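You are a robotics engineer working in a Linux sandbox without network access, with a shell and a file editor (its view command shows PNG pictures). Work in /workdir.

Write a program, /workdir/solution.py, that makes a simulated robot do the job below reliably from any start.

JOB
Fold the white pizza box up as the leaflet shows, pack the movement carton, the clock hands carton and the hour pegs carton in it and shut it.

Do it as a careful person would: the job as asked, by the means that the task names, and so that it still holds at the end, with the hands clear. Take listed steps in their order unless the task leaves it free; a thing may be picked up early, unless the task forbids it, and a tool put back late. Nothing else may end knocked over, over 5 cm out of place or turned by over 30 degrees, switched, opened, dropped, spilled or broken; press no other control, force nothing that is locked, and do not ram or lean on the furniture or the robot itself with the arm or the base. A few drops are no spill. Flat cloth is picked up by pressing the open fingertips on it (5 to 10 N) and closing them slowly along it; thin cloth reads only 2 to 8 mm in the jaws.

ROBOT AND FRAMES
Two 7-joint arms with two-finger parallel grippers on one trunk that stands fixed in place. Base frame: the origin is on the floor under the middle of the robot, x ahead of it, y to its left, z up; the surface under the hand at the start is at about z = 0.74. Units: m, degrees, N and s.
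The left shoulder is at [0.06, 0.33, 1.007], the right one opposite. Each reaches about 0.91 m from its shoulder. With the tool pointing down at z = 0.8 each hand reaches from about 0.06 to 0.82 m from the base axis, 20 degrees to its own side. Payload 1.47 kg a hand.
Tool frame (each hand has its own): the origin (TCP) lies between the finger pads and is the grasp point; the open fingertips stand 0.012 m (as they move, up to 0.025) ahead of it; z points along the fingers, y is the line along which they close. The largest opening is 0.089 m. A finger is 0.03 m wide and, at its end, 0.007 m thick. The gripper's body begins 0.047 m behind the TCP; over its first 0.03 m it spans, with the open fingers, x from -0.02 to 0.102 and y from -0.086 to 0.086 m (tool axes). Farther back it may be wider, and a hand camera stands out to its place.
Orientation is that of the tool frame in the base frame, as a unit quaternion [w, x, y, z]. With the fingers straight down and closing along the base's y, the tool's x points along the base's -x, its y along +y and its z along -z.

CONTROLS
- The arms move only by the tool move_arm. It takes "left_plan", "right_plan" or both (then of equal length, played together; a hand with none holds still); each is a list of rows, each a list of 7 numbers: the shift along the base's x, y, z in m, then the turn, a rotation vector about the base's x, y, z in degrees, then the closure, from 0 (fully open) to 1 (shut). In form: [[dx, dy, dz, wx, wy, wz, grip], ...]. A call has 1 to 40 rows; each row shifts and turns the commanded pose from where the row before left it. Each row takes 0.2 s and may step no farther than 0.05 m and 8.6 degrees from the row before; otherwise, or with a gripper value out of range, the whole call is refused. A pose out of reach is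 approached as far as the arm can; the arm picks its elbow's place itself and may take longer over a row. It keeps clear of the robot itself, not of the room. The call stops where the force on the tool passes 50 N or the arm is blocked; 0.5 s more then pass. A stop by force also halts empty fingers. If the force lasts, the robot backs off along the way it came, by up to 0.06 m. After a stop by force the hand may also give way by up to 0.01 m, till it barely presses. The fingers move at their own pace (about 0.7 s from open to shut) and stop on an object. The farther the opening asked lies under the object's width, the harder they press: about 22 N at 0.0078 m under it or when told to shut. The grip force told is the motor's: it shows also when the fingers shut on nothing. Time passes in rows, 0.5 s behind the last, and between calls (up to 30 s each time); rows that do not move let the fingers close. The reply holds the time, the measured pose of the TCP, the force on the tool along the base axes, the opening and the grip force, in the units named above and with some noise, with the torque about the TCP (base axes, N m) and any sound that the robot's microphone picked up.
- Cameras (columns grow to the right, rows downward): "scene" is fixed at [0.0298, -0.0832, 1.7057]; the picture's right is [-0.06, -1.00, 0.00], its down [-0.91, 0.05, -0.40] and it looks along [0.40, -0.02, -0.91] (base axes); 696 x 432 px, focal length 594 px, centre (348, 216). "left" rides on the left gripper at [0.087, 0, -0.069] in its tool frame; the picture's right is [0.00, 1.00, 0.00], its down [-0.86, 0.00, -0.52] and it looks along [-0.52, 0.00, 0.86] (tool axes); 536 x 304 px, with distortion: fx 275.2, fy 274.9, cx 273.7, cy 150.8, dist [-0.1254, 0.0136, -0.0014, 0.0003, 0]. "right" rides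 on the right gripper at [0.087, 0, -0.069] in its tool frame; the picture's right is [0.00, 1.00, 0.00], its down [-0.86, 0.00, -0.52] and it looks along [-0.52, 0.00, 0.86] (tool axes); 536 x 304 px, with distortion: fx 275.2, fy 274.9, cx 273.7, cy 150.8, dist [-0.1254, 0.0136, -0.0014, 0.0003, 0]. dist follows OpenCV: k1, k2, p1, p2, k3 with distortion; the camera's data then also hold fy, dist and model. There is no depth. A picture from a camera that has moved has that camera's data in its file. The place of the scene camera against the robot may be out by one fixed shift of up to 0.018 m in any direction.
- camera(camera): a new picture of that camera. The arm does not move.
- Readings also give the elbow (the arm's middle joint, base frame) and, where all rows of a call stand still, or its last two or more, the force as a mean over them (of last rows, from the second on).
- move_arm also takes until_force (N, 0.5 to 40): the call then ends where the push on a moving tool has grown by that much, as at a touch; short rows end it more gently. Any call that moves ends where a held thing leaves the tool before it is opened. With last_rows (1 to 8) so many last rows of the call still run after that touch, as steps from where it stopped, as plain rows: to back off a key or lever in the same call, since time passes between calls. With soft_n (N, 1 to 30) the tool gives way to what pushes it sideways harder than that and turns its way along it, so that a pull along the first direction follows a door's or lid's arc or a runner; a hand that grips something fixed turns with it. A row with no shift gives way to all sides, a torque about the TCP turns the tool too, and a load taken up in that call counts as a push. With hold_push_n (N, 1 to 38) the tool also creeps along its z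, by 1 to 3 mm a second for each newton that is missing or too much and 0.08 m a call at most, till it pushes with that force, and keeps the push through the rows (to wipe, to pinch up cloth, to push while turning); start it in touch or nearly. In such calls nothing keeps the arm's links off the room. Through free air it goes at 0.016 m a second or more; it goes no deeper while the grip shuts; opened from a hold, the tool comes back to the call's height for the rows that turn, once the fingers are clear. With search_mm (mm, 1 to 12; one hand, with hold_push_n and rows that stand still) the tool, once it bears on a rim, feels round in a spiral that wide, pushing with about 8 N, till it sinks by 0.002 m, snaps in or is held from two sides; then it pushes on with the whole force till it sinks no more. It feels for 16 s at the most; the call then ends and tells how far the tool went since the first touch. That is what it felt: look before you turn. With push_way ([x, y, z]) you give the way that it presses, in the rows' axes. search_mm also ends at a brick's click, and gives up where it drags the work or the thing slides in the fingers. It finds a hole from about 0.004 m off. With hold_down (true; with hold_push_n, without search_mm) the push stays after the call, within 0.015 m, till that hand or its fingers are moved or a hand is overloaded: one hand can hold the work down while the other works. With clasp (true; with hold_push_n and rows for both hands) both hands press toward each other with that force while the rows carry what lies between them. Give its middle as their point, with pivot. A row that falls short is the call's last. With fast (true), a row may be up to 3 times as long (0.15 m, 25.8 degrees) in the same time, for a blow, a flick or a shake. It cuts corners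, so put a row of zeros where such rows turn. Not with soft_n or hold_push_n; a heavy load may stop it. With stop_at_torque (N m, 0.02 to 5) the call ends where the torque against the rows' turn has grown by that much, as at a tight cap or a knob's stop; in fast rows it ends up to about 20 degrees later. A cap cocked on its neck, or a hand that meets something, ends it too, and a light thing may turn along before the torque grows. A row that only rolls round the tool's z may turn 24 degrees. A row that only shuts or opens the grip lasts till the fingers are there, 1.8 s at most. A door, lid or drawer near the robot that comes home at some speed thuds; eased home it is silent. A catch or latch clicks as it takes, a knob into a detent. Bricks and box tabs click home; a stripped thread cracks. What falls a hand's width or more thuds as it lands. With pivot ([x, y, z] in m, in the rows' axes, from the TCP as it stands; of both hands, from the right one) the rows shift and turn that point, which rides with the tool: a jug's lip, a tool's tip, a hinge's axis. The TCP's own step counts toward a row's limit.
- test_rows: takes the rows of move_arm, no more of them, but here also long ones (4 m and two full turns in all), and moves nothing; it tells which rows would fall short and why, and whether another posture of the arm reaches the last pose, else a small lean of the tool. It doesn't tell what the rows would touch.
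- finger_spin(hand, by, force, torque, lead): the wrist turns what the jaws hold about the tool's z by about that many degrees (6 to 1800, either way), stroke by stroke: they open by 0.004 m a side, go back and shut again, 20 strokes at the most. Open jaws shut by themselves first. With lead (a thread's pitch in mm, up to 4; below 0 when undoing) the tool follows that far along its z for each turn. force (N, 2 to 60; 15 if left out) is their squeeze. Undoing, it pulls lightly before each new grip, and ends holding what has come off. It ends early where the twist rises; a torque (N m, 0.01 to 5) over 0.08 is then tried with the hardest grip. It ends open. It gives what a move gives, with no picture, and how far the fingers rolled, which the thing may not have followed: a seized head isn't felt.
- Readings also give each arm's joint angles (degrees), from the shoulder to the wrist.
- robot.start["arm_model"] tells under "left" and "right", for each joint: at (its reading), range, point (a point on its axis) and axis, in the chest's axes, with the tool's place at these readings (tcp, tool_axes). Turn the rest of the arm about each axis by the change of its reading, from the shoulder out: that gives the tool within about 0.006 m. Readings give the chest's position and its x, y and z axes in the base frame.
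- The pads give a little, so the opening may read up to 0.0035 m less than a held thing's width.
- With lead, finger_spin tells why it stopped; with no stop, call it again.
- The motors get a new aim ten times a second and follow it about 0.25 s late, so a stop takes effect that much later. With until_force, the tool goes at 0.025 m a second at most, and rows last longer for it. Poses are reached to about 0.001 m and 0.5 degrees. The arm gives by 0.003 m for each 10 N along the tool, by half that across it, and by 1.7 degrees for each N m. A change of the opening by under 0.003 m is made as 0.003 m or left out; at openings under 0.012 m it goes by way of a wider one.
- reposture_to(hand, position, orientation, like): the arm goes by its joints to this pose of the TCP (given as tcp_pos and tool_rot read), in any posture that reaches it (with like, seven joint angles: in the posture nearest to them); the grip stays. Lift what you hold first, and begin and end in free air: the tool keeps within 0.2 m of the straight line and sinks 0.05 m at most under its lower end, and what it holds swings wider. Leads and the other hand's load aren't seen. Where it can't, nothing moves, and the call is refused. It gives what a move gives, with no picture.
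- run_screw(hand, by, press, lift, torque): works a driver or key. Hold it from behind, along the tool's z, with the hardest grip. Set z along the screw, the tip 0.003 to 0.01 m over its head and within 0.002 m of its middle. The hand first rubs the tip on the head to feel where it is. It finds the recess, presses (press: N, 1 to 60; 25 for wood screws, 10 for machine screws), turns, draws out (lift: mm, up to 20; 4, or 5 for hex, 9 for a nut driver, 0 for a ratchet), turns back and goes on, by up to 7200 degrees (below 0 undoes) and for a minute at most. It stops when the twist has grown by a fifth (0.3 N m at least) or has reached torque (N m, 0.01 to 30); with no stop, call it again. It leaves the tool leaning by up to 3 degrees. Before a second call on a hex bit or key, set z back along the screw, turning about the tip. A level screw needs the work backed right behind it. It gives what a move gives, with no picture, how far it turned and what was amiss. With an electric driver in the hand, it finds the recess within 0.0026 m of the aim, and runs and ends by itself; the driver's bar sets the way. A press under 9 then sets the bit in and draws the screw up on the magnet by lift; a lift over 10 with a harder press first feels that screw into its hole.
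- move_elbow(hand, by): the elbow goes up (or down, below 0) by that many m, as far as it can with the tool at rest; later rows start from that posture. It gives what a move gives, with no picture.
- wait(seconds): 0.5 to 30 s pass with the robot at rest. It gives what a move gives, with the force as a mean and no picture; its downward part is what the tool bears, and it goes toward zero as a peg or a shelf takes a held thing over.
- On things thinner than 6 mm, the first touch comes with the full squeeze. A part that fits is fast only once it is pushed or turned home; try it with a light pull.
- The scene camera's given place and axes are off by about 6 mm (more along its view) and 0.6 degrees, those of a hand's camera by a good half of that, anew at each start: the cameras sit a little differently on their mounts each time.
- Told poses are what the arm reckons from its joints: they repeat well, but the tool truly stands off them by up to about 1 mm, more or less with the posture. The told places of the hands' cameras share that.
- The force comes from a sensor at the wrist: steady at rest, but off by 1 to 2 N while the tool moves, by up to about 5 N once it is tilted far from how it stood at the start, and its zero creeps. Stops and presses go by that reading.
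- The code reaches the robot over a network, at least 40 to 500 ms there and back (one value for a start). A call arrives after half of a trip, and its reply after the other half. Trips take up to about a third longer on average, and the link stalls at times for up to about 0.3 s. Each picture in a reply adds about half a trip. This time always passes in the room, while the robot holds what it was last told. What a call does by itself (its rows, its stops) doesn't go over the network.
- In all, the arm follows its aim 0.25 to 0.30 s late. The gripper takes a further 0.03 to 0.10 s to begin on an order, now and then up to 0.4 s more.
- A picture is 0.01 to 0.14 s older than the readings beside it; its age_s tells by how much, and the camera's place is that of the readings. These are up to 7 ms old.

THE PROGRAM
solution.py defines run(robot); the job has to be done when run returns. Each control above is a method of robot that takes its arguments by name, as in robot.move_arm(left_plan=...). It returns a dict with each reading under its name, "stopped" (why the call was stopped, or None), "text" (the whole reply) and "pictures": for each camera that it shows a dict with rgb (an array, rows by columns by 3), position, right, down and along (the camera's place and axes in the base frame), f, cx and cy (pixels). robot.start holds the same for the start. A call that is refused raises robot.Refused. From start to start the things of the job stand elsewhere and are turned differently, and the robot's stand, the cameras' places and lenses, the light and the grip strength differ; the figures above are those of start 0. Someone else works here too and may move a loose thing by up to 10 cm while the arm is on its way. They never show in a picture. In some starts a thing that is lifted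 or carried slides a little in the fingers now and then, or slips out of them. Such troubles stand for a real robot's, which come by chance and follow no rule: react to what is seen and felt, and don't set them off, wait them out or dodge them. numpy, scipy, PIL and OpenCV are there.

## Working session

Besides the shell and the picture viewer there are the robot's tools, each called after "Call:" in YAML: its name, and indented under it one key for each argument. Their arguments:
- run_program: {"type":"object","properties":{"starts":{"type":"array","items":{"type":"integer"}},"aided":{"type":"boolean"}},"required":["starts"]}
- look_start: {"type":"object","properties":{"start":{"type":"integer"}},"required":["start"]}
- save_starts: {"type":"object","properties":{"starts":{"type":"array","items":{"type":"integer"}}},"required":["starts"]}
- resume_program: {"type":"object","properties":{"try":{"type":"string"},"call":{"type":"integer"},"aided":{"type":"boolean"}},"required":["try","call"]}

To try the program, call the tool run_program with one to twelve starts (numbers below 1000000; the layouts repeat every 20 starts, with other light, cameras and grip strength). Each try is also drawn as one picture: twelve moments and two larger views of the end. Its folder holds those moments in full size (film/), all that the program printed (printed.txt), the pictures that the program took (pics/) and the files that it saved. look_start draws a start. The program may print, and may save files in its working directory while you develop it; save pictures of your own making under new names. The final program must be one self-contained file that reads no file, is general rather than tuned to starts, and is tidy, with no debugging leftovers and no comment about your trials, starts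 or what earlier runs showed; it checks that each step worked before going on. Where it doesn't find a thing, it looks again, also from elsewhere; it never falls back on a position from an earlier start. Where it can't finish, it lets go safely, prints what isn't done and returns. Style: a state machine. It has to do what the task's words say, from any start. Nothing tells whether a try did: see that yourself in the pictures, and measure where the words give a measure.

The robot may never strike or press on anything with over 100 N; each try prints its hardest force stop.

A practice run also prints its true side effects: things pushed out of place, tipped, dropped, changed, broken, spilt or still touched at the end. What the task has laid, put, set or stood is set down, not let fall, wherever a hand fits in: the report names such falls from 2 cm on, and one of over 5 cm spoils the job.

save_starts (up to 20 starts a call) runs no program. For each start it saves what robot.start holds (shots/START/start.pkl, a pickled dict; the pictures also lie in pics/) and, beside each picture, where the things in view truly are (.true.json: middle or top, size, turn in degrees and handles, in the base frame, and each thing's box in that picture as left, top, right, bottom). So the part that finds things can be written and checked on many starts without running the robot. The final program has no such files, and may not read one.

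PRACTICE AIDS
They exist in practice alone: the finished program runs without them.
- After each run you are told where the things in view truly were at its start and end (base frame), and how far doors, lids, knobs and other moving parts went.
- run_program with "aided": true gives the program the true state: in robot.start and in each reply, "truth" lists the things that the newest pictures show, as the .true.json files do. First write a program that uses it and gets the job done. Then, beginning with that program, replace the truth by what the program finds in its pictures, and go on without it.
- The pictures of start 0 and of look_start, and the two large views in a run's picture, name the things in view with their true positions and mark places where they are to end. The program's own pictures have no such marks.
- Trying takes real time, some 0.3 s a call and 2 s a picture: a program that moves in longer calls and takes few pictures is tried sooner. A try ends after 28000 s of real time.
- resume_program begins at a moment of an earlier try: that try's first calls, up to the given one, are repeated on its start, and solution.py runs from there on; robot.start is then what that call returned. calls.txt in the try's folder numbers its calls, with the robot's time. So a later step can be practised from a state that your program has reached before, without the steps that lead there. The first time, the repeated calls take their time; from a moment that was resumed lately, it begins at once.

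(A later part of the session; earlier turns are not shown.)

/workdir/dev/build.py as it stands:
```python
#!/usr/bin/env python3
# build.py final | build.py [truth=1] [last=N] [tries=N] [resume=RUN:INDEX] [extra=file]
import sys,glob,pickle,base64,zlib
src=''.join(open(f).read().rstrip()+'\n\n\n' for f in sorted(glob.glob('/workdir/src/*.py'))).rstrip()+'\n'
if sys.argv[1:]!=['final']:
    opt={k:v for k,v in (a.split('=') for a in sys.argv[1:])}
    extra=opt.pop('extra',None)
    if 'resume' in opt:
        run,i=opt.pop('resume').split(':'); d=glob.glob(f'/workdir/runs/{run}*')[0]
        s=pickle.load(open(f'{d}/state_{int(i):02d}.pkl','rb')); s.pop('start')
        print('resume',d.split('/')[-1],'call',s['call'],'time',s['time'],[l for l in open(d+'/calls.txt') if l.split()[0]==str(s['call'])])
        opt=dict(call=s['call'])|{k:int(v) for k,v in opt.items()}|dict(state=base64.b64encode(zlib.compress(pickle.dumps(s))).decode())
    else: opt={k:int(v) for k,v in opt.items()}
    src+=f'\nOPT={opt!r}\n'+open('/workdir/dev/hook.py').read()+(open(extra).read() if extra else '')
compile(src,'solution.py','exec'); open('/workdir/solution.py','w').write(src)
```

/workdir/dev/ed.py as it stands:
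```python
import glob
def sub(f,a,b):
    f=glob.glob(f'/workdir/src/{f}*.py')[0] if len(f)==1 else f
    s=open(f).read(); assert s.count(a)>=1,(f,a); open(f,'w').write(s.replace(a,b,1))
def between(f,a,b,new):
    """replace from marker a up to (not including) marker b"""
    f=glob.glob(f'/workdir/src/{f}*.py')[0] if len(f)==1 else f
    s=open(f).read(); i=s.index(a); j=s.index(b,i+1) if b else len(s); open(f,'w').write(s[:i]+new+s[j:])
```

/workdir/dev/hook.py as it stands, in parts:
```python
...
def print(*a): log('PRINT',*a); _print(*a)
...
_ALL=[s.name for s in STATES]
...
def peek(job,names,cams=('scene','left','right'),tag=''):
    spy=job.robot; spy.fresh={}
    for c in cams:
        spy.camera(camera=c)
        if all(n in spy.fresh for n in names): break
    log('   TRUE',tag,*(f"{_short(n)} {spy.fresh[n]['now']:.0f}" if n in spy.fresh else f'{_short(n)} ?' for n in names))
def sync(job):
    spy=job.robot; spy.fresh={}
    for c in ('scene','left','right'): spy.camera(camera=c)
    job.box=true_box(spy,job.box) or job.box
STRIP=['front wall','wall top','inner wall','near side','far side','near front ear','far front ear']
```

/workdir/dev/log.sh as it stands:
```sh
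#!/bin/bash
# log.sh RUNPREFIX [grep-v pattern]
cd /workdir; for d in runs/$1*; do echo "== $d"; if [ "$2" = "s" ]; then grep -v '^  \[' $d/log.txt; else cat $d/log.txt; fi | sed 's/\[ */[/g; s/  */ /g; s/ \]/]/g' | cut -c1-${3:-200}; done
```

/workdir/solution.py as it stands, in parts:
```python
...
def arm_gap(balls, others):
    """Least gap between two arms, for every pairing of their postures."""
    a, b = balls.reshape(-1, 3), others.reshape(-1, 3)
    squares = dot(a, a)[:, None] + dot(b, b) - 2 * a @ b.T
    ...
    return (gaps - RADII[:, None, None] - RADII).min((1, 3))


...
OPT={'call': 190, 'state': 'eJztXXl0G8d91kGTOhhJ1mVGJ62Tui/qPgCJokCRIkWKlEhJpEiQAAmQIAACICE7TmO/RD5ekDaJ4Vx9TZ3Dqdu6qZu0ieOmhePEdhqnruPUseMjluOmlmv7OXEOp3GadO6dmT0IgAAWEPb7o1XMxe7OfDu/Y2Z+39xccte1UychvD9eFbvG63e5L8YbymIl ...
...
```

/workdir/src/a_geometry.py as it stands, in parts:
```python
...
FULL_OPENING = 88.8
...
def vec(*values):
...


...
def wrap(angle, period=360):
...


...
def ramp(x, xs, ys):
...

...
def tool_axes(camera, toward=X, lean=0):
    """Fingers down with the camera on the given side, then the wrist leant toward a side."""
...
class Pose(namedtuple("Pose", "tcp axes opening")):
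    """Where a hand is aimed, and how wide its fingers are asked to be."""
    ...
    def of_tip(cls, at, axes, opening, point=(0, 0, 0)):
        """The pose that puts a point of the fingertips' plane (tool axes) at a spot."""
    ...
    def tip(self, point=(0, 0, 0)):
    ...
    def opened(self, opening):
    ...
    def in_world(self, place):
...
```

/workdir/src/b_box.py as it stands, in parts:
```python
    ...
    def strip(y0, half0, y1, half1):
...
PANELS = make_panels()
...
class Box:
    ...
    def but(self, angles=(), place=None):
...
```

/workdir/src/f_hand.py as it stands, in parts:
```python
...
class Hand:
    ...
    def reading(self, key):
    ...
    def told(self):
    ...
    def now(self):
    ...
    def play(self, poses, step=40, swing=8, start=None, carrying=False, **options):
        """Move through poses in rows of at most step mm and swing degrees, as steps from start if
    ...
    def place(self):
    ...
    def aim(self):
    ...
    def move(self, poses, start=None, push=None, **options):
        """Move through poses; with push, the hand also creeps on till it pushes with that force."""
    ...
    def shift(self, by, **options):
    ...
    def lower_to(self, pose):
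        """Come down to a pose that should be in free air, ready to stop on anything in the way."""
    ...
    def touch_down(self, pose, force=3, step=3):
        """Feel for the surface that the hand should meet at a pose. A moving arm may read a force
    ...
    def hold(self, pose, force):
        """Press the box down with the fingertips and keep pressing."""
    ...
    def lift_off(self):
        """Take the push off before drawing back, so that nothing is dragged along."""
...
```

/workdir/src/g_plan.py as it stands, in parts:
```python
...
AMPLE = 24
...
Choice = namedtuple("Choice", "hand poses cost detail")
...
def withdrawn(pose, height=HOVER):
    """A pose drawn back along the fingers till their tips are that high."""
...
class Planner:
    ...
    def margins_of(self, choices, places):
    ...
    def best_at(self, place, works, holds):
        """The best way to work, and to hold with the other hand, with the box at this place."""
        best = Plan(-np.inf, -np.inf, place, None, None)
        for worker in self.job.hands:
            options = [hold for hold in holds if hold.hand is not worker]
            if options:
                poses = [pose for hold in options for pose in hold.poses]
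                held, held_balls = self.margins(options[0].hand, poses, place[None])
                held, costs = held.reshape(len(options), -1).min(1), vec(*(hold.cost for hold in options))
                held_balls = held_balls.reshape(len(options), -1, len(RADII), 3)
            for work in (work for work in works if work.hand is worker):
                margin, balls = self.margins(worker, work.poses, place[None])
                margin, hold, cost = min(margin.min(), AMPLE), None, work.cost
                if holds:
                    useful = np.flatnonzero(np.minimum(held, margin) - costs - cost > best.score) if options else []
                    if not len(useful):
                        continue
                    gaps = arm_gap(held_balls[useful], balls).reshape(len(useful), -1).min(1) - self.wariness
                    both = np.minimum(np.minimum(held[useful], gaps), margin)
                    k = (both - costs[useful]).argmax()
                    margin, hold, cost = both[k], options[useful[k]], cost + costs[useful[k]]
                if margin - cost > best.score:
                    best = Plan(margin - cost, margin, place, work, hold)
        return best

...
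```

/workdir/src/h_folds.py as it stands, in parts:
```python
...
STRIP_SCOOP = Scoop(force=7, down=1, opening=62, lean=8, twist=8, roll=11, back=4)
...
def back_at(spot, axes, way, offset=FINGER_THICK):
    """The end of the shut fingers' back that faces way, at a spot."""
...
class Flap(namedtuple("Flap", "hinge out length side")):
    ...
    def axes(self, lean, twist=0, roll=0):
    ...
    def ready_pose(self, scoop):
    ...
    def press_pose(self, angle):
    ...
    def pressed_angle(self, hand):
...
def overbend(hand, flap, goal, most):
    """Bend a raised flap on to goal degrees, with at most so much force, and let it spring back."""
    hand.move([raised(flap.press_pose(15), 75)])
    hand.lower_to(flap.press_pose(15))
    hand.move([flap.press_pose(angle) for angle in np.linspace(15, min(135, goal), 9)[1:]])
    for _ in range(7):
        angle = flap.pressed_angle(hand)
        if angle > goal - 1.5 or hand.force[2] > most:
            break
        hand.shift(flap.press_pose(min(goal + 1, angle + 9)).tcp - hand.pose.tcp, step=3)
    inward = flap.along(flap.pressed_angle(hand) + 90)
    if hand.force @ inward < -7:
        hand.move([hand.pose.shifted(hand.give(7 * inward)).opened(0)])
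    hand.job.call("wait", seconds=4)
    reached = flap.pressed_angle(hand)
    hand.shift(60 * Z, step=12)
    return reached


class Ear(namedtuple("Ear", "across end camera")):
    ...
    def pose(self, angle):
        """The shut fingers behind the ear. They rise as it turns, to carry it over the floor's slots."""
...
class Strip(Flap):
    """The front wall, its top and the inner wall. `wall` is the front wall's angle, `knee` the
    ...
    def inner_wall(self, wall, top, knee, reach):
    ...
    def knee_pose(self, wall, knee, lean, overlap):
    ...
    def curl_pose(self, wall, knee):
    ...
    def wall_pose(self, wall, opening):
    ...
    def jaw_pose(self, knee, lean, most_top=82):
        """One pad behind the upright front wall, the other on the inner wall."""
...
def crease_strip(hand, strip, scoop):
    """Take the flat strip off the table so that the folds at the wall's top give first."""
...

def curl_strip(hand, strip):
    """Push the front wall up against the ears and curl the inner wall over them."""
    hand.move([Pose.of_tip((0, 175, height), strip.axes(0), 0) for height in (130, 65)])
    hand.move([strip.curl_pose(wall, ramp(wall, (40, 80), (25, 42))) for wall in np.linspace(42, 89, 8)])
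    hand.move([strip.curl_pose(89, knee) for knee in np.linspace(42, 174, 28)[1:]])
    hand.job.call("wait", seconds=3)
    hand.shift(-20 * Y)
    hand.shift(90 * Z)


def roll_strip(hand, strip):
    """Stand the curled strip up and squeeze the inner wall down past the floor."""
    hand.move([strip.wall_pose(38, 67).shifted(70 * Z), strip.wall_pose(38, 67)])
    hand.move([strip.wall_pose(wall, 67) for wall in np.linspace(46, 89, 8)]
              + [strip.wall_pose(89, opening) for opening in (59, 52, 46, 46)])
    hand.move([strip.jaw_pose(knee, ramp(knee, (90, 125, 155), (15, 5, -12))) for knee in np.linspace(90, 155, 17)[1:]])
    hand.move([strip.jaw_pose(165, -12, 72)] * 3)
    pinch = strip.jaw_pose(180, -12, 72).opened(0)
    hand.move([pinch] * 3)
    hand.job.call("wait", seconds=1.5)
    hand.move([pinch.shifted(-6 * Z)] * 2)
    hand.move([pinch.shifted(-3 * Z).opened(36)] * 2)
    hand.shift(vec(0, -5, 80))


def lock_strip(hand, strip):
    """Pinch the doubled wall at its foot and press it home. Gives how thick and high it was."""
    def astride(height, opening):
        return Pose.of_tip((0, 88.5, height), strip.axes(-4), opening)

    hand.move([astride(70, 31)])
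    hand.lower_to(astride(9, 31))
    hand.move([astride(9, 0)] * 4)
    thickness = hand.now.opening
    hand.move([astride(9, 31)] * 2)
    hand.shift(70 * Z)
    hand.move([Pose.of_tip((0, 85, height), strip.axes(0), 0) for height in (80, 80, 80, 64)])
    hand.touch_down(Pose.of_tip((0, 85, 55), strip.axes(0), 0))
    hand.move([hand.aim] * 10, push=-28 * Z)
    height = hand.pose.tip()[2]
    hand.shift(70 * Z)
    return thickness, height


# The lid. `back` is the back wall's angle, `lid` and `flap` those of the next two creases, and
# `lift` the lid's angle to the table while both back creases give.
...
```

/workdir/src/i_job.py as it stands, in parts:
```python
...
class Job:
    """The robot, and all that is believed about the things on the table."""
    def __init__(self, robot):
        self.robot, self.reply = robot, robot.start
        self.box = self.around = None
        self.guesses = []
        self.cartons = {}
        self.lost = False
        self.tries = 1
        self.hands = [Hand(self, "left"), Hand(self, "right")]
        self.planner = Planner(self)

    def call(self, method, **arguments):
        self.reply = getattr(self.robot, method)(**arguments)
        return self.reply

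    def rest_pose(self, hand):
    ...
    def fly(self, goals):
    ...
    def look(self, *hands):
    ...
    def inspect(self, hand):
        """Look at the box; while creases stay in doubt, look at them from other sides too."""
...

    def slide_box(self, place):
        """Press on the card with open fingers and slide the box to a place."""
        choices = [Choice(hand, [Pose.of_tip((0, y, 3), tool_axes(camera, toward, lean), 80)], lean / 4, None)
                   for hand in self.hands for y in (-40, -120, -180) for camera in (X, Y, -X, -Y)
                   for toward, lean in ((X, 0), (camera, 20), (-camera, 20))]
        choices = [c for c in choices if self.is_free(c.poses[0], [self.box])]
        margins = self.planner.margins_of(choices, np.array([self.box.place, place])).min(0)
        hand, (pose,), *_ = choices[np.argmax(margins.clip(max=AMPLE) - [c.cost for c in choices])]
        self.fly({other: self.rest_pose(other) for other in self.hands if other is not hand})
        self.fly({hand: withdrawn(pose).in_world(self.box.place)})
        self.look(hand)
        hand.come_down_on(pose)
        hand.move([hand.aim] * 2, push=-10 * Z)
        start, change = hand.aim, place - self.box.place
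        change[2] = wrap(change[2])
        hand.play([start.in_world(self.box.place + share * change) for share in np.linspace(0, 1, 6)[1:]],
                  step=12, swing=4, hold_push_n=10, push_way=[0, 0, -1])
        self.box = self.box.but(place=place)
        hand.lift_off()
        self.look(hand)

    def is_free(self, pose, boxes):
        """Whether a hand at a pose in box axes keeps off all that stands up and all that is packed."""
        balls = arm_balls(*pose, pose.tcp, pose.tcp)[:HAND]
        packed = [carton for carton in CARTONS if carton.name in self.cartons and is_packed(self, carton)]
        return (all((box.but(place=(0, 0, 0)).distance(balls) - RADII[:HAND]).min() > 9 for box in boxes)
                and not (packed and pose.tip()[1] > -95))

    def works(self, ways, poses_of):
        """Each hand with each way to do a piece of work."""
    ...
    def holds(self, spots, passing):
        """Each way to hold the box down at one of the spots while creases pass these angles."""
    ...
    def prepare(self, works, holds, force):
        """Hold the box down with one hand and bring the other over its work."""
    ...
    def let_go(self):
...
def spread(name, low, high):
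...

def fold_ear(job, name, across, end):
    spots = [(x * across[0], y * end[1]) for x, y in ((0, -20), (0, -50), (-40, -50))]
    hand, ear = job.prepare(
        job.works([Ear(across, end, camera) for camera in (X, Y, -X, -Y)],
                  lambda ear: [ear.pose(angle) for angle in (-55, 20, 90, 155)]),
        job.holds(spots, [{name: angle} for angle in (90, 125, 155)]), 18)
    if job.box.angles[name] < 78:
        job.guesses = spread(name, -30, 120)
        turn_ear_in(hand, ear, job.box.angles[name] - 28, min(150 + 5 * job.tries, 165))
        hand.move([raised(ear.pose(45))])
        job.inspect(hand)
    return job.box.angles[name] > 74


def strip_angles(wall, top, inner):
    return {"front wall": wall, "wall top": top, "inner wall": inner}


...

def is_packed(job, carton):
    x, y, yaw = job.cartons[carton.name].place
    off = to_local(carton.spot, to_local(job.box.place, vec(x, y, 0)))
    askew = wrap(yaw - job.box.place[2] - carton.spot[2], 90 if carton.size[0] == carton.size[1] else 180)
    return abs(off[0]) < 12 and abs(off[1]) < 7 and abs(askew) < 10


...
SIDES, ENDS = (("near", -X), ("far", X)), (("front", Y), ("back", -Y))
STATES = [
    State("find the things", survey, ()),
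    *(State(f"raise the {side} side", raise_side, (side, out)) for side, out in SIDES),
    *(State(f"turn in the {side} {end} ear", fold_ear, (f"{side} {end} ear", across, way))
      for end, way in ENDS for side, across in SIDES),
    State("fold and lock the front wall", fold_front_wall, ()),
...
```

```bash
cd /workdir; dev/log.sh 072_start7 x 220; dev/log.sh 071_start7 x 200 | sed -n '/STATE 7/,$p' | head -90
```

```text
== runs/072_start7
PRINT [[1. -0. -0.]
 [-0. -1. 0.]
 [-0. -0. -1.]] [[1. 0. 0.]
 [0. -1. 0.]
 [0. 0. -1.]]
 TRUE fw 37 wt 30 iw 1 ns 81 fs 80 nfe 86 ffe 85
 [192] 441 run l[0.2 176.3 64.6] F[-0.4 0.1 -0.2] w0
 [193] 444 run l[-0.6 73.4 84.9] F[-0.6 1.4 1.] w0
 TRUE fw 80 wt 46 iw 5 ns 81 fs 80 nfe 88 ffe 87
 [195] 445 run l[0.1 65. 78.] F[-0.6 0.9 3.] w0
 TRUE 57 fw 83 wt 52 iw 8 ns 81 fs 80 nfe 88 ffe 88
 [197] 447 run l[0.1 58.5 71.9] F[-1.4 0. 5.5] w0
 TRUE 71 fw 86 wt 53 iw 15 ns 81 fs 81 nfe 91 ffe 92
 [199] 449 run l[0.5 54.9 59.8] F[-0.9 -1. 4.5] w0
 TRUE 86 fw 85 wt 70 iw 16 ns 85 fs 85 nfe 91 ffe 91
 [201] 451 run l[1. 42.9 50.] F[0.1 2.7 6.1] w0
 TRUE 101 fw 91 wt 73 iw 21 ns 87 fs 87 nfe 98 ffe 98
 [203] 453 run l[1.1 44.2 38.6] F[0.7 -0.2 3.2] w0
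 TRUE 115 fw 90 wt 83 iw 29 ns 88 fs 88 nfe 94 ffe 94
 [205] 455 run l[1. 47.8 30.7] F[0.6 -0.8 3.2] w0
 TRUE 130 fw 89 wt 95 iw 29 ns 90 fs 90 nfe 92 ffe 92
 [207] 457 run l[0.7 52.5 24.8] F[1.6 -3.5 2.9] w0
 TRUE 145 fw 89 wt 97 iw 38 ns 90 fs 90 nfe 90 ffe 90
 [209] 458 run l[0.5 58.9 19.9] F[-0. -6.4 2.8] w0
 TRUE 159 fw 88 wt 98 iw 54 ns 90 fs 90 nfe 90 ffe 90
 [211] 460 run l[-1.2 63.8 19.8] F[1.8 -12.8 2.9] w0
 TRUE 174 fw 89 wt 97 iw 62 ns 90 fs 90 nfe 90 ffe 90
STATE 7 fold and lock the front wall try 1 call 168 t 394 03:05:04
 PLAN margin 24 box [448.5 -137.8 8.3] work left cam0 lean12@-90 [0. 91. 18.] hold right cam-0 lean35@-90 [0. -55. 6.] 0.0s
 LOOK 172 seen 0.88 moved [-0.7 0.9 -0.2] err -1.1 1.9 -0.04 fs 84/80
 [173] 405 come_down_on r[-0.5 -96.3 65.1] F[0.4 -0.2 0.4] w0
 [174] 408 lower_to r[0.1 -63.8 17.7] F[0.4 0.1 0.9] w0
 [175] 410 touch_down r[1.2 -58. 4.9] F[0.9 0.4 1.8] w0 STOP touch
 [176] 412 hold r[1. -57.9 3.3] F[0.7 -0.3 29.3] w0
 LOOK 177 seen 0.79 moved [0.1 0.5 0.1] err -1.9 1.9 0.14 
 [178] 414 get_under l[4.3 168.8 67.1] F[-0.2 0.3 0.] w62
 [179] 417 lower_to l[4. 170.1 9.1] F[-0.1 0.3 -0.1] w62
 [180] 418 touch_down l[3.9 169.9 5.] F[-0.3 0.1 -0.1] w62 STOP touch
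 [181] 420 get_under l[4.6 161.7 4.8] F[-0.4 6.3 2.7] w63
 [182] 423 get_under l[5. 161.4 6.4] F[-1.2 7.5 1.] w64
 [183] 424 get_under l[-1. 159.5 6.6] F[-1.5 7.6 0.8] w64
 [184] 426 get_under l[0.8 155.9 24.1] F[-0.2 6.3 -0.3] w63
 [185] 431 crease_strip l[-0.2 34.9 81.3] F[0.3 1.4 2.] w62
 [186] 433 crease_strip l[-0.2 34.9 81.3] F[0.6 1.1 2.2] w62 r[0.7 -59. 3.4] F[0.8 -1. 29.3] w0
 [187] 435 crease_strip l[0.8 117.8 71.4] F[-0.3 0.1 -0.4] w62
 [188] 437 crease_strip l[1.6 137.9 111.7] F[-0.4 0.1 -0.4] w62
 [189] 438 work l[-0.3 130.2 149.2] F[-0.2 0.3 -0.5] w62
 LOOK 190 seen 0.96 lead 25 moved [0.1 -0.5 -0.] err -1.7 2.1 0.02 fw 40/37 wt 17/30 iw 12/1
 [191] 442 curl_strip l[0.2 174.4 65.3] F[-0.5 0.4 -0.2] w0
 [192] 445 curl_strip l[-0.4 74.6 84.5] F[0.5 1.3 0.6] w0
 [193] 451 curl_strip l[-1. 64.3 17.1] F[1.7 -10.5 1.] w0
 [194] 455 curl_strip l[-1. 68.5 15.5] F[0.3 -4.5 1.8] w0 r[0.3 -57.8 3.4] F[0.6 0. 30.2] w0
 [195] 456 curl_strip l[-0.2 51.5 13.6] F[-0.8 -0.7 1.5] w0
 [196] 457 curl_strip l[-0.4 52.8 103.4] F[-0.5 0.2 -0.7] w0
 [197] 459 work l[0.2 129.2 149.5] F[-0.3 -0.1 -0.6] w0
 LOOK 198 seen 0.75 lead 6 moved [3.1 5.7 -0.] err 2.3 6.5 -0.01 fw 57/51 wt 19/35 iw 13/62 ns 83/87
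 [199] 465 lift_off r[-6.9 -145.4 124.8] F[0.7 0.2 0.5] w0
FAILED fold and lock the front wall
STATE 7 fold and lock the front wall try 2 call 199 t 465 03:07:08
 PLAN margin 24 box [451.2 -131.1 8.2] work left cam0 lean12@-90 [0. 91. 18.] hold right cam-0 lean35@-90 [0. -55. 6.] 0.0s
 LOOK 202 seen 0.63 moved [-2.6 -3.6 -0.2] err -0.2 3.4 -0.29 fw 55/51 wt 19/35 iw 13/62
 [203] 472 come_down_on r[0.5 -96.5 65.3] F[0.1 -0.3 0.3] w0
 [204] 475 lower_to r[-0.8 -62.9 18.3] F[0.3 -0.6 0.3] w0
 [205] 477 touch_down r[0.3 -58.2 5.] F[0.7 -0.2 1.5] w0 STOP touch
 [206] 478 hold r[0.1 -58.7 3.] F[-0.6 -2.3 29.3] w0
 LOOK 207 seen 0.66 moved [2.2 1.5 0.6] err 1.1 3.9 0.33 fw 55/50 wt 18/35 iw 13/62
 [208] 481 curl_strip l[0.3 174.2 64.9] F[-0.4 0.2 -0.4] w0
 [209] 484 curl_strip l[-0.7 74.2 84.3] F[-0.2 0.1 -0.3] w0
 [210] 490 curl_strip l[0.3 72.2 13.8] F[-0.4 -0.4 -0.3] w0
 [211] 494 curl_strip l[0.2 72. 13.8] F[-0.5 -0.3 -0.4] w0 r[-3. -59.8 3.1] F[-0.3 -1.1 31.2] w0
 [212] 494 curl_strip l[0.4 51.7 14.5] F[-0.5 -0.1 -0.6] w0
 [213] 496 curl_strip l[-0.2 52.2 104.2] F[-0.1 -0.1 -0.7] w0
 [214] 498 work l[0.7 130.5 149.5] F[-0.3 -0.3 -0.2] w0
 LOOK 215 seen 0.79 lead 25 moved [-0.6 0.4 -0.3] err 0.4 4.4 0.09 fw 49/44 wt 53/34 iw 35/62
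 [216] 504 roll_strip l[-0.6 96.6 32.1] F[-0.6 0.5 -0.1] w67
 [217] 507 roll_strip l[0.9 71.2 51.4] F[0.1 1.5 -0.2] w46
 [218] 511 roll_strip l[-0.3 82.3 22.9] F[-1.4 -2.3 1.1] w31
 [219] 513 roll_strip l[-0.7 84.5 21.7] F[0.7 -4.1 -1.2] w26
 [220] 514 roll_strip l[-1. 86.3 20.4] F[-1.6 -4.5 2.2] w14
 [221] 516 roll_strip l[-1. 86.5 20.4] F[-1.4 -4.1 2.3] w14 r[-2.1 -60. 3.1] F[0.1 -1. 31.1] w0
 [222] 518 roll_strip l[-0.9 86.6 20.3] F[-4.1 -1.7 10.1] w14
 [223] 519 roll_strip l[-1.2 91.7 15.3] F[0.2 -2.7 -0.4] w36
 [224] 520 roll_strip l[-1.4 87.7 95.4] F[-0.5 -0. -0.6] w36
 [225] 522 work l[-0.9 128.7 149.4] F[-0.6 -0.3 -0.2] w36
 LOOK 226 seen 0.75 lead 5 moved [-0.3 0.1 -0.1] err 0.1 4.0 -0.01 fw 53/52 wt 90/35 iw 60/70
 [227] 529 lift_off r[-5.6 -139.8 124.1] F[0.3 0.1 0.3] w0
FAILED fold and lock the front wall
STATE 7 fold and lock the front wall try 3 call 227 t 529 03:08:58
 PLAN margin 24 box [449.9 -132.7 8.3] work left cam0 lean12@-90 [0. 91. 18.] hold right cam-0 lean35@-90 [0. -55. 6.] 0.0s
 LOOK 230 seen 0.72 moved [0.1 -0.7 -0.3] err 0.4 3.4 -0.36 wt 90/35 iw 60/70
 [231] 534 come_down_on r[0.1 -97.7 66.2] F[0.3 -0. 0.8] w0
 [232] 537 lower_to r[-0.5 -63.2 17.4] F[0.5 -0.2 0.6] w0
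 [233] 539 touch_down r[1. -57.5 4.9] F[0.9 0.1 1.7] w0 STOP touch
 [234] 541 hold r[0.7 -57.7 3.4] F[0.2 -0.3 31.4] w0
 LOOK 235 seen 0.76 moved [1.3 0.3 -0.] err 1.1 2.9 -0.21 wt 90/35 iw 60/70
 [236] 544 roll_strip l[-0.4 96.3 31.7] F[-0.3 0.1 0.1] w67
 [237] 547 roll_strip l[0.1 72.6 50.9] F[-0.1 1.8 -1.2] w46
 [238] 551 roll_strip l[-0.7 82.9 22.1] F[-0.9 -2.9 0.1] w30
 [239] 553 roll_strip l[-1. 84.1 21.5] F[0.1 -3.7 -1.] w26
 [240] 554 roll_strip l[-0.4 87.6 21.1] F[-2.1 -2.3 3.1] w14
 [241] 557 roll_strip l[-0.4 87.6 21.] F[-2. -2.3 3.] w14 r[-0.6 -57.7 3.4] F[0.6 0.1 31.3] w0
 [242] 558 roll_strip l[-0.3 87.6 21.] F[-4.6 0.4 14.6] w14
 [243] 559 roll_strip l[-0.8 90.8 16.1] F[-0.5 -2.7 -0.3] w36
 [244] 561 roll_strip l[-1.4 87. 95.2] F[-0.3 -0.2 -0.8] w36
 [245] 562 work l[-0.2 130.2 150.3] F[-0.3 -0.2 -0.1] w36
 LOOK 246 seen 0.68 lead 7 moved [-0.5 0. 0.1] err 0.7 3.0 -0.15 fw 55/52 wt 90/35 iw 60/71
 [247] 568 lift_off r[-3.8 -139.3 124.3] F[0.7 -0.2 0.5] w0
FAILED fold and lock the front wall
PRINT Not done: fold and lock the front wall, raise the near wing, raise the far wing, raise the lid's flap
```

```bash
cd /workdir; ls runs/071_start7 runs/071_start7/film | head -80; ls runs/071_start7/pics | tail -50
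```

```text
runs/071_start7:
calls.txt
carton_0020.pkl
film
film.png
log.txt
look_0024.pkl
look_0029.pkl
look_0041.pkl
look_0043.pkl
look_0055.pkl
look_0057.pkl
look_0064.pkl
look_0069.pkl
look_0081.pkl
look_0083.pkl
look_0097.pkl
look_0102.pkl
look_0107.pkl
look_0114.pkl
look_0119.pkl
look_0124.pkl
look_0131.pkl
look_0136.pkl
look_0141.pkl
look_0148.pkl
look_0153.pkl
look_0158.pkl
look_0165.pkl
look_0167.pkl
look_0172.pkl
look_0177.pkl
look_0190.pkl
look_0198.pkl
look_0202.pkl
look_0207.pkl
look_0215.pkl
look_0226.pkl
look_0230.pkl
look_0235.pkl
look_0246.pkl
pics
printed.txt
solution.py
state_01.pkl
state_02.pkl
state_03.pkl
state_04.pkl
state_05.pkl
state_06.pkl
state_07.pkl
survey_0020.pkl

runs/071_start7/film:
00_0s.png
01_29s.png
02_57s.png
03_81s.png
04_108s.png
05_142s.png
06_183s.png
07_237s.png
08_295s.png
09_375s.png
10_465s.png
11_568s.png
155_left.json
155_left.png
163_left.json
163_left.png
168_left.json
168_left.png
169_right.json
169_right.png
174_right.json
174_right.png
182_right.json
182_right.png
187_left.json
187_left.png
188_right.json
188_right.png
193_right.json
193_right.png
201_right.json
201_right.png
203_right.json
203_right.png
208_left.json
208_left.png
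209_right.json
209_right.png
214_left.json
214_left.png
228_left.json
228_left.png
237_left.json
237_left.png
241_left.json
241_left.png
242_right.json
242_right.png
247_left.json
247_left.png
256_left.json
256_left.png
268_left.json
268_left.png
271_left.json
271_left.png
272_right.json
272_right.png
277_left.json
277_left.png
289_left.json
289_left.png
```

```bash
cd /workdir/dev; python3 - <<'E'
from ed import *
between('h','    def curl_pose(self, wall, knee):','    def wall_pose','''    def curl_pose(self, wall, knee, reach=36):
        top, lean = min(knee - 10, 90), ramp(knee, (110, 170), (0, -12))
        spot = (self.inner_wall(wall, top, knee, reach) if wall + knee > 90
                else self.inner_wall(wall, top, knee, 45) - 9 * Z)
        return back_at(spot, self.axes(lean), -Y, ramp(wall + knee + lean, (176, 184), (7, -7)))

''')
E
cat > x_a.py <<'E'

def run(robot):
    job=Job(robot); hand=job.hands[0]; job.hands[1].holding=True; hand.opening=62
    job.box=job.box.but(place=vec(447.9,-136.9,8.2)); strip=Strip(91.5*Y,Y,101.1,-1)
    hand.move([Pose.of_tip((0, 175, height), strip.axes(0), 0) for height in (130, 65)])
    hand.move([strip.curl_pose(wall, ramp(wall, (40, 80), (25, 42)), ramp(wall,(55,89),(36,22))) for wall in np.linspace(42, 89, 8)]); peek(job,STRIP)
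    press=lambda z: Pose.of_tip((0,77,z),strip.axes(0),0)
    hand.move([press(z) for z in np.linspace(70,58,5)]); peek(job,STRIP)
    hand.move([press(z) for z in np.linspace(56,48,5)]); peek(job,STRIP)
    job.call('wait',seconds=2); peek(job,STRIP)
    hand.move([Pose.of_tip((0,y,z),strip.axes(0),0) for y,z in ((77,52),(70,52),(62,51),(54,49),(46,46))]); peek(job,STRIP)
    hand.move([strip.curl_pose(89, knee) for knee in np.linspace(105, 174, 15)]); peek(job,STRIP)
    hand.job.call("wait", seconds=3)
    hand.shift(-20 * Y)
    hand.shift(90 * Z); peek(job,STRIP)
    roll_strip(hand,strip); peek(job,STRIP)
    print(lock_strip(hand,strip)); peek(job,STRIP)
E
cd ..; python3 dev/build.py resume=071_start7:7 call=190 extra=dev/x_a.py
```

```text
resume 071_start7 call 168 time 393.9 ['168 393.9 s move_arm\n']
```

Call:
resume_program:
  try: "071_start7"
  call: 190
  aided: true

```text
start 7: the program ran to its end; ended at 501 s after 37 calls; force stops 0; side effects: set box is still touched; picture: runs/073_start7/film.png
truly, at the start (base frame, m): white pizza box middle [0.448, -0.137, 0.741], turned -171.0 degrees; movement carton middle [0.524, 0.165, 0.763], turned 72.0 degrees; white pizza box inside top [0.448, -0.139, 0.743], turned -171.0 degrees; clock hands carton middle [0.444, 0.192, 0.76], turned 72.0 degrees; hour pegs carton middle [0.372, 0.215, 0.761], turned 72.0 degrees; order goods board middle [0.448, 0.19, 0.746], turned 72.0 degrees; white pizza box right side middle [0.328, -0.155, 0.741], turned to 0.0 degrees (shut 90.0, open 0.0); white pizza box back wall middle [0.466, -0.252, 0.741], turned to -0.0 degrees (shut 90.0, open 0.0); white pizza box front wall middle [0.431, -0.022, 0.741], turned to -0.0 degrees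 (shut 90.0, open 0.0); white pizza box left side middle [0.568, -0.119, 0.741], turned to 0.0 degrees (shut 90.0, open 0.0); white pizza box wall top middle [0.426, 0.005, 0.741], turned to -0.0 degrees (shut 90.0, open 0.0); white pizza box right back ear middle [0.346, -0.27, 0.741], turned to 0.0 degrees (shut 90.0, open 0.0); white pizza box inner wall middle [0.422, 0.033, 0.741], turned to -0.0 degrees (shut 90.0, open 0.0); white pizza box right front ear middle [0.311, -0.039, 0.741], turned to -0.0 degrees (shut 90.0, open 0.0); white pizza box left back ear middle [0.585, -0.233, 0.741], turned to 0.0 degrees (shut 90.0, open 0.0); white pizza box left front ear middle [0.55, -0.003, 0.741], turned to -0.0 degrees (shut 90.0, open 0.0)
truly, at the end (base frame, m): white pizza box middle [0.449, -0.138, 0.741], turned -172.0 degrees; movement carton middle [0.524, 0.165, 0.763], turned 72.0 degrees; white pizza box inside top [0.449, -0.139, 0.743], turned -172.0 degrees; clock hands carton middle [0.444, 0.192, 0.76], turned 72.0 degrees; hour pegs carton middle [0.372, 0.215, 0.761], turned 72.0 degrees; white pizza box back wall middle [0.466, -0.253, 0.741], turned to 0.0 degrees (shut 90.0, open 0.0); white pizza box left back ear middle [0.53, -0.215, 0.766], turned to 88.8 degrees (shut 90.0, open 0.0); white pizza box right back ear middle [0.393, -0.236, 0.766], turned to 87.5 degrees (shut 90.0, open 0.0); white pizza box wall top middle [0.436, -0.05, 0.791], turned to 89.7 degrees (shut 90.0, open 0.0); white pizza box inner wall middle [0.437, -0.054, 0.766], turned to 89.5 degrees (shut 90.0, open 0.0); white pizza box front wall middle [0.436, -0.047, 0.766], turned to 89.4 degrees (shut 90.0, open 0.0); white pizza box left side middle [0.545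, -0.124, 0.766], turned to 89.3 degrees (shut 90.0, open 0.0); white pizza box right side middle [0.353, -0.152, 0.766], turned to 89.3 degrees (shut 90.0, open 0.0); white pizza box right front ear middle [0.369, -0.06, 0.766], turned to 89.6 degrees (shut 90.0, open 0.0); white pizza box left front ear middle [0.503, -0.04, 0.766], turned to 89.6 degrees (shut 90.0, open 0.0); white pizza box lid middle [0.482, -0.362, 0.741], turned to -0.0 degrees (shut 90.0, open 0.0)
truly, parts that move: white pizza box right side turns from 90 (shut) to 0 (open) degrees: 0 at the start, 0 to 91.2 on the way, 89.3 at the end; white pizza box back wall turns from 90 (shut) to 0 (open) degrees: -0 at the start, -0 to 0.2 on the way, 0 at the end; white pizza box front wall turns from 90 (shut) to 0 (open) degrees: -0 at the start, -0 to 90.6 on the way, 89.4 at the end; white pizza box left side turns from 90 (shut) to 0 (open) degrees: 0 at the start, 0 to 89.9 on the way, 89.3 at the end; white pizza box wall top turns from 90 (shut) to 0 (open) degrees: -0 at the start, -0 to 95.4 on the way, 89.7 at the end; white pizza box right back ear turns from 90 (shut) to 0 (open) degrees: 0 at the start, 0 to 87.5 on the way, 87.5 at the end; white pizza box inner wall turns from 90 (shut) to 0 (open) degrees: -0 at the start, -0 to 109.8 on the way, 89.5 at the end; white pizza box right front ear turns from 90 (shut) to 0 (open) degrees: -0 at the start, -0 to 103.1 on the way, 89.6 at the end
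(9.9, np.float64(50.84140888450105))
```

```bash
cd /workdir; dev/log.sh 073 x 220
```

```text
== runs/073_start7
 [191] 440 run l[0.1 175.1 64.3] F[-0.4 -0.1 -0.4] w0
 [192] 442 run l[0.1 82.1 75.1] F[-0.3 1.3 2.9] w0
 TRUE fw 72 wt 56 iw 9 ns 81 fs 80 nfe 86 ffe 86
 [194] 445 run l[0.1 75. 62.6] F[-1.4 -0.1 6.1] w0
 TRUE fw 71 wt 77 iw 11 ns 82 fs 82 nfe 86 ffe 86
 [196] 447 run l[0.2 74.6 52.6] F[-1.3 -0.2 7.1] w0
 TRUE fw 68 wt 95 iw 11 ns 90 fs 90 nfe 88 ffe 88
 [198] 450 run l[0.2 74.5 52.1] F[-1.1 -0.7 6.2] w0 r[1. -58.6 3.5] F[0.5 -1.1 29.4] w0
 TRUE fw 68 wt 95 iw 11 ns 90 fs 90 nfe 88 ffe 88
 [200] 452 run l[0.1 47.2 47.2] F[-0.3 1.4 2.3] w0
 TRUE fw 87 wt 93 iw 7 ns 91 fs 90 nfe 103 ffe 89
 [202] 457 run l[-0.7 63.3 17.5] F[1.9 -12.2 1.] w0
 TRUE fw 89 wt 90 iw 73 ns 90 fs 90 nfe 90 ffe 90
 [204] 461 run l[-0.8 64.2 17.4] F[1.3 -10.9 1.4] w0 r[0.6 -57. 3.4] F[0.3 1. 29.7] w0
 [205] 462 run l[-0.1 52.4 13.9] F[-0.5 -0.5 1.] w0
 [206] 464 run l[-0.2 53.5 103.1] F[0.1 0.3 -0.5] w0
 TRUE fw 51 wt 54 iw 41 ns 87 fs 90 nfe 86 ffe 87
 [208] 466 roll_strip l[0.8 96. 32.] F[-0.3 0.2 -0.2] w67
 [209] 469 roll_strip l[-0.6 71.3 50.9] F[0.5 2. -0.5] w47
 [210] 473 roll_strip l[0.6 83.4 23.2] F[-0.9 -2.3 1.6] w30
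 [211] 475 roll_strip l[0.8 85.1 22.5] F[1.5 -3. 0.1] w26
 [212] 477 roll_strip l[0.6 89.4 23.5] F[-2. 2. 8.8] w14
 [213] 479 roll_strip l[0.6 89.4 23.5] F[-2.2 1.7 8.5] w14 r[0.6 -57.1 3.4] F[0.6 0.8 29.] w0
 [214] 480 roll_strip l[0.7 89.4 23.4] F[-4.5 6.9 21.3] w14
 [215] 482 roll_strip l[-0.9 91. 15.5] F[-0.4 0.1 -0.4] w36
 [216] 483 roll_strip l[-1.1 86.5 95.9] F[-0.3 0. -0.7] w36
 TRUE fw 90 wt 76 iw 103 ns 89 fs 89 nfe 90 ffe 90
 [218] 485 lock_strip l[-0.3 88.2 69.9] F[-0.4 0.1 -0.2] w31
 [219] 488 lower_to l[0.4 89.7 8.3] F[-0.7 -0.2 -0.9] w31
 [220] 490 lock_strip l[0.1 87.3 9.1] F[-1. 1.8 -0.2] w10
 [221] 491 lock_strip l[-1.2 90.2 8.] F[-0.4 -0. -0.4] w31
 [222] 492 lock_strip l[-1.2 90.1 78.8] F[-0.4 -0.1 -0.4] w31
 [223] 494 lock_strip l[0.6 85.3 64.] F[-0.5 0.2 0.] w0
 [224] 496 touch_down l[-0.2 85.4 52.7] F[-0.4 0.1 0.] w0 STOP touch
 [225] 499 lock_strip l[0.2 83.3 50.8] F[-7.9 9.9 27.8] w0 heard=click, click
 [226] 500 lock_strip l[0.1 85.2 104.5] F[-0.2 0. -0.4] w0
PRINT (9.9, np.float64(50.84140888450105))
 TRUE fw 89 wt 90 iw 90 ns 89 fs 89 nfe 90 ffe 90
```

```bash
cd /workdir/dev; grep -n "def curl_pose" ../src/h_folds.py; python3 - <<'E'
from ed import *
between('h','def curl_strip','def roll_strip','''def curl_strip(hand, strip):
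    """Push the front wall up against the ears and curl the inner wall over them. Pressing close
    to the wall first makes its top fold rather than the weaker crease beyond."""
    def over(y, height):
        return Pose.of_tip((0, y, height), strip.axes(0), 0)

    hand.move([over(175, 130), over(175, 65)])
    hand.move([strip.curl_pose(wall, ramp(wall, (40, 80), (25, 42)), ramp(wall, (55, 89), (36, 22)))
               for wall in np.linspace(42, 89, 8)])
    hand.move([over(76, height) for height in np.linspace(70, 48, 12)])
    hand.job.call("wait", seconds=2)
    hand.move([over(*spot) for spot in ((76, 53), (69, 53), (62, 52), (54, 49), (46, 46))])
    hand.move([strip.curl_pose(89, knee) for knee in np.linspace(105, 174, 15)])
    hand.job.call("wait", seconds=3)
    hand.shift(-20 * Y)
    hand.shift(90 * Z)


''')
between('h','def lock_strip','# The lid.','''def lock_strip(hand, strip, spots):
    """Pinch the doubled wall at its foot and press it home at some spots along it. Gives how
    thick it was and how high it stands at most."""
    def astride(height, opening):
        return Pose.of_tip((0, 88.5, height), strip.axes(-4), opening)

    hand.move([astride(70, 31)])
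    hand.lower_to(astride(9, 31))
    hand.move([astride(9, 0)] * 4)
    thickness, heights = hand.now.opening, []
    hand.move([astride(9, 31)] * 2)
    hand.shift(70 * Z)
    for x in spots:
        hand.move([Pose.of_tip((x, 85, height), strip.axes(0), 0) for height in (80, 80, 80, 64)])
        hand.touch_down(Pose.of_tip((x, 85, 55), strip.axes(0), 0))
        hand.move([hand.aim] * 10, push=-28 * Z)
        heights.append(hand.pose.tip()[2])
        hand.shift(45 * Z)
    return thickness, max(heights)


''')
sub('h','''    reached = flap.pressed_angle(hand)
    hand.shift(60 * Z, step=12)
    return reached''','''    reached = flap.pressed_angle(hand)
    hand.move([flap.press_pose(angle) for angle in np.linspace(reached, min(reached, 85), 6)[1:]])
    hand.shift(45 * Z)
    return reached''')
sub('g','''gaps = arm_gap(held_balls[useful], balls).reshape(len(useful), -1).min(1) - self.wariness''',
'''gaps = 0.7 * (arm_gap(held_balls[useful], balls).reshape(len(useful), -1).min(1) - self.wariness)''')
between('i','    def slide_box','    def is_free','''    def slide_box(self, place):
        """Take the box by a side that stands, or press on it while none does, and slide it to a place."""
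        sides = [(99 * out[0], y, 30) for side, out in SIDES for y in (-45, 0, 45) if self.box.angles[f"{side} side"] > 70]
        choices = [Choice(hand, [Pose.of_tip(spot, tool_axes(camera, Y, lean), 36 if sides else 80)], abs(lean) / 4, None)
                   for hand in self.hands for spot in sides or [(0, -60, 3), (0, -120, 3)]
                   for camera in (Y, -Y) for lean in (0, 20, -20)]
        margins = self.planner.margins_of(choices, np.array([self.box.place, place])).min(0)
        hand, (pose,), *_ = choices[np.argmax(margins.clip(max=AMPLE) - [c.cost for c in choices])]
        self.fly({other: self.rest_pose(other) for other in self.hands if other is not hand})
        self.fly({hand: withdrawn(pose).in_world(self.box.place)})
        self.look(hand)
        if sides:
            hand.move([withdrawn(pose, 65)])
            hand.lower_to(pose)
            hand.move([pose.opened(0)] * 4)
        else:
            hand.hold(pose, 10)
        start, change = hand.aim, place - self.box.place
        change[2] = wrap(change[2])
        hand.play([start.in_world(self.box.place + share * change) for share in np.linspace(0, 1, 6)[1:]], step=10, swing=3)
        self.box = self.box.but(place=place)
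        if sides:
            hand.move([hand.aim.opened(pose.opening)] * 3)
        hand.lift_off()
        self.look(hand)

''')
sub('i','''        self.lost = False
        self.tries = 1
''','''        self.lost = False
        self.tries = 1
        self.clicks = 0
''')
sub('i','''        self.reply = getattr(self.robot, method)(**arguments)
''','''        self.reply = getattr(self.robot, method)(**arguments)
        self.clicks += str(self.reply.get("heard")).count("click")
''')
sub('i','''        job.guesses = spread(name, -30, 120)
''','''        job.guesses = [guess | {side: job.box.angles[side] - sag} for guess in spread(name, -30, 120) for sag in (0, 6)]
''')
sub('i','''def fold_ear(job, name, across, end):
''','''def fold_ear(job, name, across, end):
    side = PANELS[name].parent
''')
between('i','def strip_angles','def is_packed','''def strip_guesses():
    """How the strip may lie: flat, creased, curled, caught on the floor or locked."""
    def strip(wall, top, inner):
        return {"front wall": wall, "wall top": top, "inner wall": inner}

    squared = {f"{side} {part}": 89.5 for side, _ in SIDES for part in ("side", "front ear")}
    return ([strip(0, 0, 0), strip(89.5, 90, 90) | squared, strip(89.5, 76, 103) | squared]
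            + [strip(wall, top, 2) for wall in range(10, 51, 5) for top in (12, 21, 30, 39)]
            + [strip(wall, *knee) for wall in (44, 50, 56) for knee in ((54, 28), (54, 42), (50, 60), (35, 65))])


def fold_front_wall(job):
    """Raise the front wall, roll the inner wall over the ears and lock its two tabs in the floor."""
    def poses(strip):
        return [strip.ready_pose(STRIP_SCOOP), strip.knee_pose(88, 48, 0, 12), strip.curl_pose(89, 174),
                strip.wall_pose(46, 67), strip.jaw_pose(90, 15), strip.jaw_pose(180, -12, 72)]

    def wall():
        return job.box.angles["front wall"]

    def check():
        over = Pose.of_tip((0, 130, 150), strip.axes(0), hand.opening)
        hand.move([over])
        job.inspect(hand)
        job.fly({hand: over.in_world(job.box.place)})

    hand, strip = job.prepare(job.works([Strip(91.5 * Y, Y, 101.1, side) for side in (-1, 1)], poses),
                              job.holds([(0, -55), (35, -50), (-35, -50)], []), 30)
    if wall() < 25:
        job.guesses = strip_guesses()
        crease_strip(hand, strip, STRIP_SCOOP._replace(force=5 + 2 * job.tries))
        check()
    if 25 <= wall() < 75:
        job.guesses = strip_guesses()
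        curl_strip(hand, strip)
        roll_strip(hand, strip)
        check()
    if wall() < 75:
        return False
    job.guesses = strip_guesses()
    thickness, height = lock_strip(hand, strip, (0,) if job.tries == 1 else (0, 45, -45))
    check()
    return thickness < 13 and height < 52.5 and wall() > 85 and (job.clicks >= 2 or job.tries > 2)


''')
E
cat > x_go.py <<'E'

_ji2=Job.__init__
def _ji3(self,robot):
    _ji2(self,robot)
    if 'index' in OPT: STATES[:]=[x for x in STATES if _ALL.index(x.name)>=OPT['index']]
    for h in self.hands:
        h.holding=bool(h.reading('force')[2]>8); h.opening=round(min(h.told.opening,FULL_OPENING)) if h.told.opening>1 else 0
    self.let_go(); sync(self)
Job.__init__=_ji3
E
cd ..; export OMP_NUM_THREADS=1 OPENBLAS_NUM_THREADS=1; python3 dev/build.py resume=071_start7:7 call=190 extra=dev/x_go.py tries=2
```

```text
163:    def curl_pose(self, wall, knee, reach=36):
resume 071_start7 call 168 time 393.9 ['168 393.9 s move_arm\n']
```

Call:
resume_program:
  try: "071_start7"
  call: 190
  aided: true

```text
start 7: the program ran to its end; ended at 834 s after 196 calls; force stops 0; side effects: none; picture: runs/074_start7/film.png
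truly, at the start (base frame, m): white pizza box middle [0.448, -0.137, 0.741], turned -171.0 degrees; movement carton middle [0.524, 0.165, 0.763], turned 72.0 degrees; white pizza box inside top [0.448, -0.139, 0.743], turned -171.0 degrees; clock hands carton middle [0.444, 0.192, 0.76], turned 72.0 degrees; hour pegs carton middle [0.372, 0.215, 0.761], turned 72.0 degrees; order goods board middle [0.448, 0.19, 0.746], turned 72.0 degrees; white pizza box right side middle [0.328, -0.155, 0.741], turned to 0.0 degrees (shut 90.0, open 0.0); white pizza box back wall middle [0.466, -0.252, 0.741], turned to -0.0 degrees (shut 90.0, open 0.0); white pizza box front wall middle [0.431, -0.022, 0.741], turned to -0.0 degrees (shut 90.0, open 0.0); white pizza box left side middle [0.568, -0.119, 0.741], turned to 0.0 degrees (shut 90.0, open 0.0); white pizza box wall top middle [0.426, 0.005, 0.741], turned to -0.0 degrees (shut 90.0, open 0.0); white pizza box right back ear middle [0.346, -0.27, 0.741], turned to 0.0 degrees (shut 90.0, open 0.0); white pizza box inner wall middle [0.422, 0.033, 0.741], turned to -0.0 degrees (shut 90.0, open 0.0); white pizza box right front ear middle [0.311, -0.039, 0.741], turned to -0.0 degrees (shut 90.0, open 0.0); white pizza box left back ear middle [0.585, -0.233, 0.741], turned to 0.0 degrees (shut 90.0, open 0.0); white pizza box left front ear middle [0.55, -0.003, 0.741], turned to -0.0 degrees (shut 90.0, open 0.0)
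truly, at the end (base frame, m): white pizza box middle [0.448, -0.13, 0.741], turned -172.0 degrees; movement carton middle [0.472, -0.097, 0.754], turned -82.0 degrees; white pizza box inside top [0.448, -0.132, 0.743], turned -172.0 degrees; clock hands carton middle [0.393, -0.141, 0.751], turned 98.0 degrees; hour pegs carton middle [0.481, -0.166, 0.752], turned 8.0 degrees; white pizza box wall top middle [0.436, -0.042, 0.79], turned to 92.2 degrees (shut 90.0, open 0.0); white pizza box lid flap middle [0.491, -0.452, 0.758], turned to 56.3 degrees (shut 90.0, open 0.0); white pizza box inner wall middle [0.436, -0.046, 0.766], turned to 86.9 degrees (shut 90.0, open 0.0); white pizza box front wall middle [0.435, -0.039, 0.766], turned to 89.4 degrees (shut 90.0, open 0.0); white pizza box left front ear middle [0.503, -0.033, 0.766], turned to 89.6 degrees (shut 90.0, open 0.0); white pizza box right side middle [0.352, -0.143, 0.766], turned to 89.5 degrees (shut 90.0, open 0.0); white pizza box lid middle [0.478, -0.355, 0.741], turned to 0.0 degrees (shut 90.0, open 0.0); white pizza box left lid wing middle [0.57, -0.346, 0.761], turned to 89.8 degrees (shut 90.0, open 0.0); white pizza box right lid wing middle [0.388, -0.371, 0.761], turned to 92.1 degrees (shut 90.0, open 0.0); white pizza box left side middle [0.543, -0.117, 0.766], turned to 89.8 degrees (shut 90.0, open 0.0); white pizza box right back ear middle [0.391, -0.228, 0.766], turned to 87.4 degrees (shut 90.0, open 0.0)
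truly, parts that move: white pizza box right side turns from 90 (shut) to 0 (open) degrees: 0 at the start, 0 to 91.3 on the way, 89.5 at the end; white pizza box back wall turns from 90 (shut) to 0 (open) degrees: -0 at the start, -0.1 to -0 on the way, 0 at the end; white pizza box front wall turns from 90 (shut) to 0 (open) degrees: -0 at the start, -0 to 90.6 on the way, 89.4 at the end; white pizza box left side turns from 90 (shut) to 0 (open) degrees: 0 at the start, 0 to 90 on the way, 89.8 at the end; white pizza box wall top turns from 90 (shut) to 0 (open) degrees: -0 at the start, -0 to 97 on the way, 92.2 at the end; white pizza box right back ear turns from 90 (shut) to 0 (open) degrees: 0 at the start, 0 to 87.5 on the way, 87.4 at the end; white pizza box inner wall turns from 90 (shut) to 0 (open) degrees: -0 at the start, -0 to 110 on the way, 86.9 at the end; white pizza box right front ear turns from 90 (shut) to 0 (open) degrees: -0 at the start, -0 to 102.8 on the way, 89.6 at the end
crease the back wall: the left hand met something on its way down
crease the back wall: the left hand met something on its way down
Not done: crease the back wall, shut the lid, take the hands away
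```

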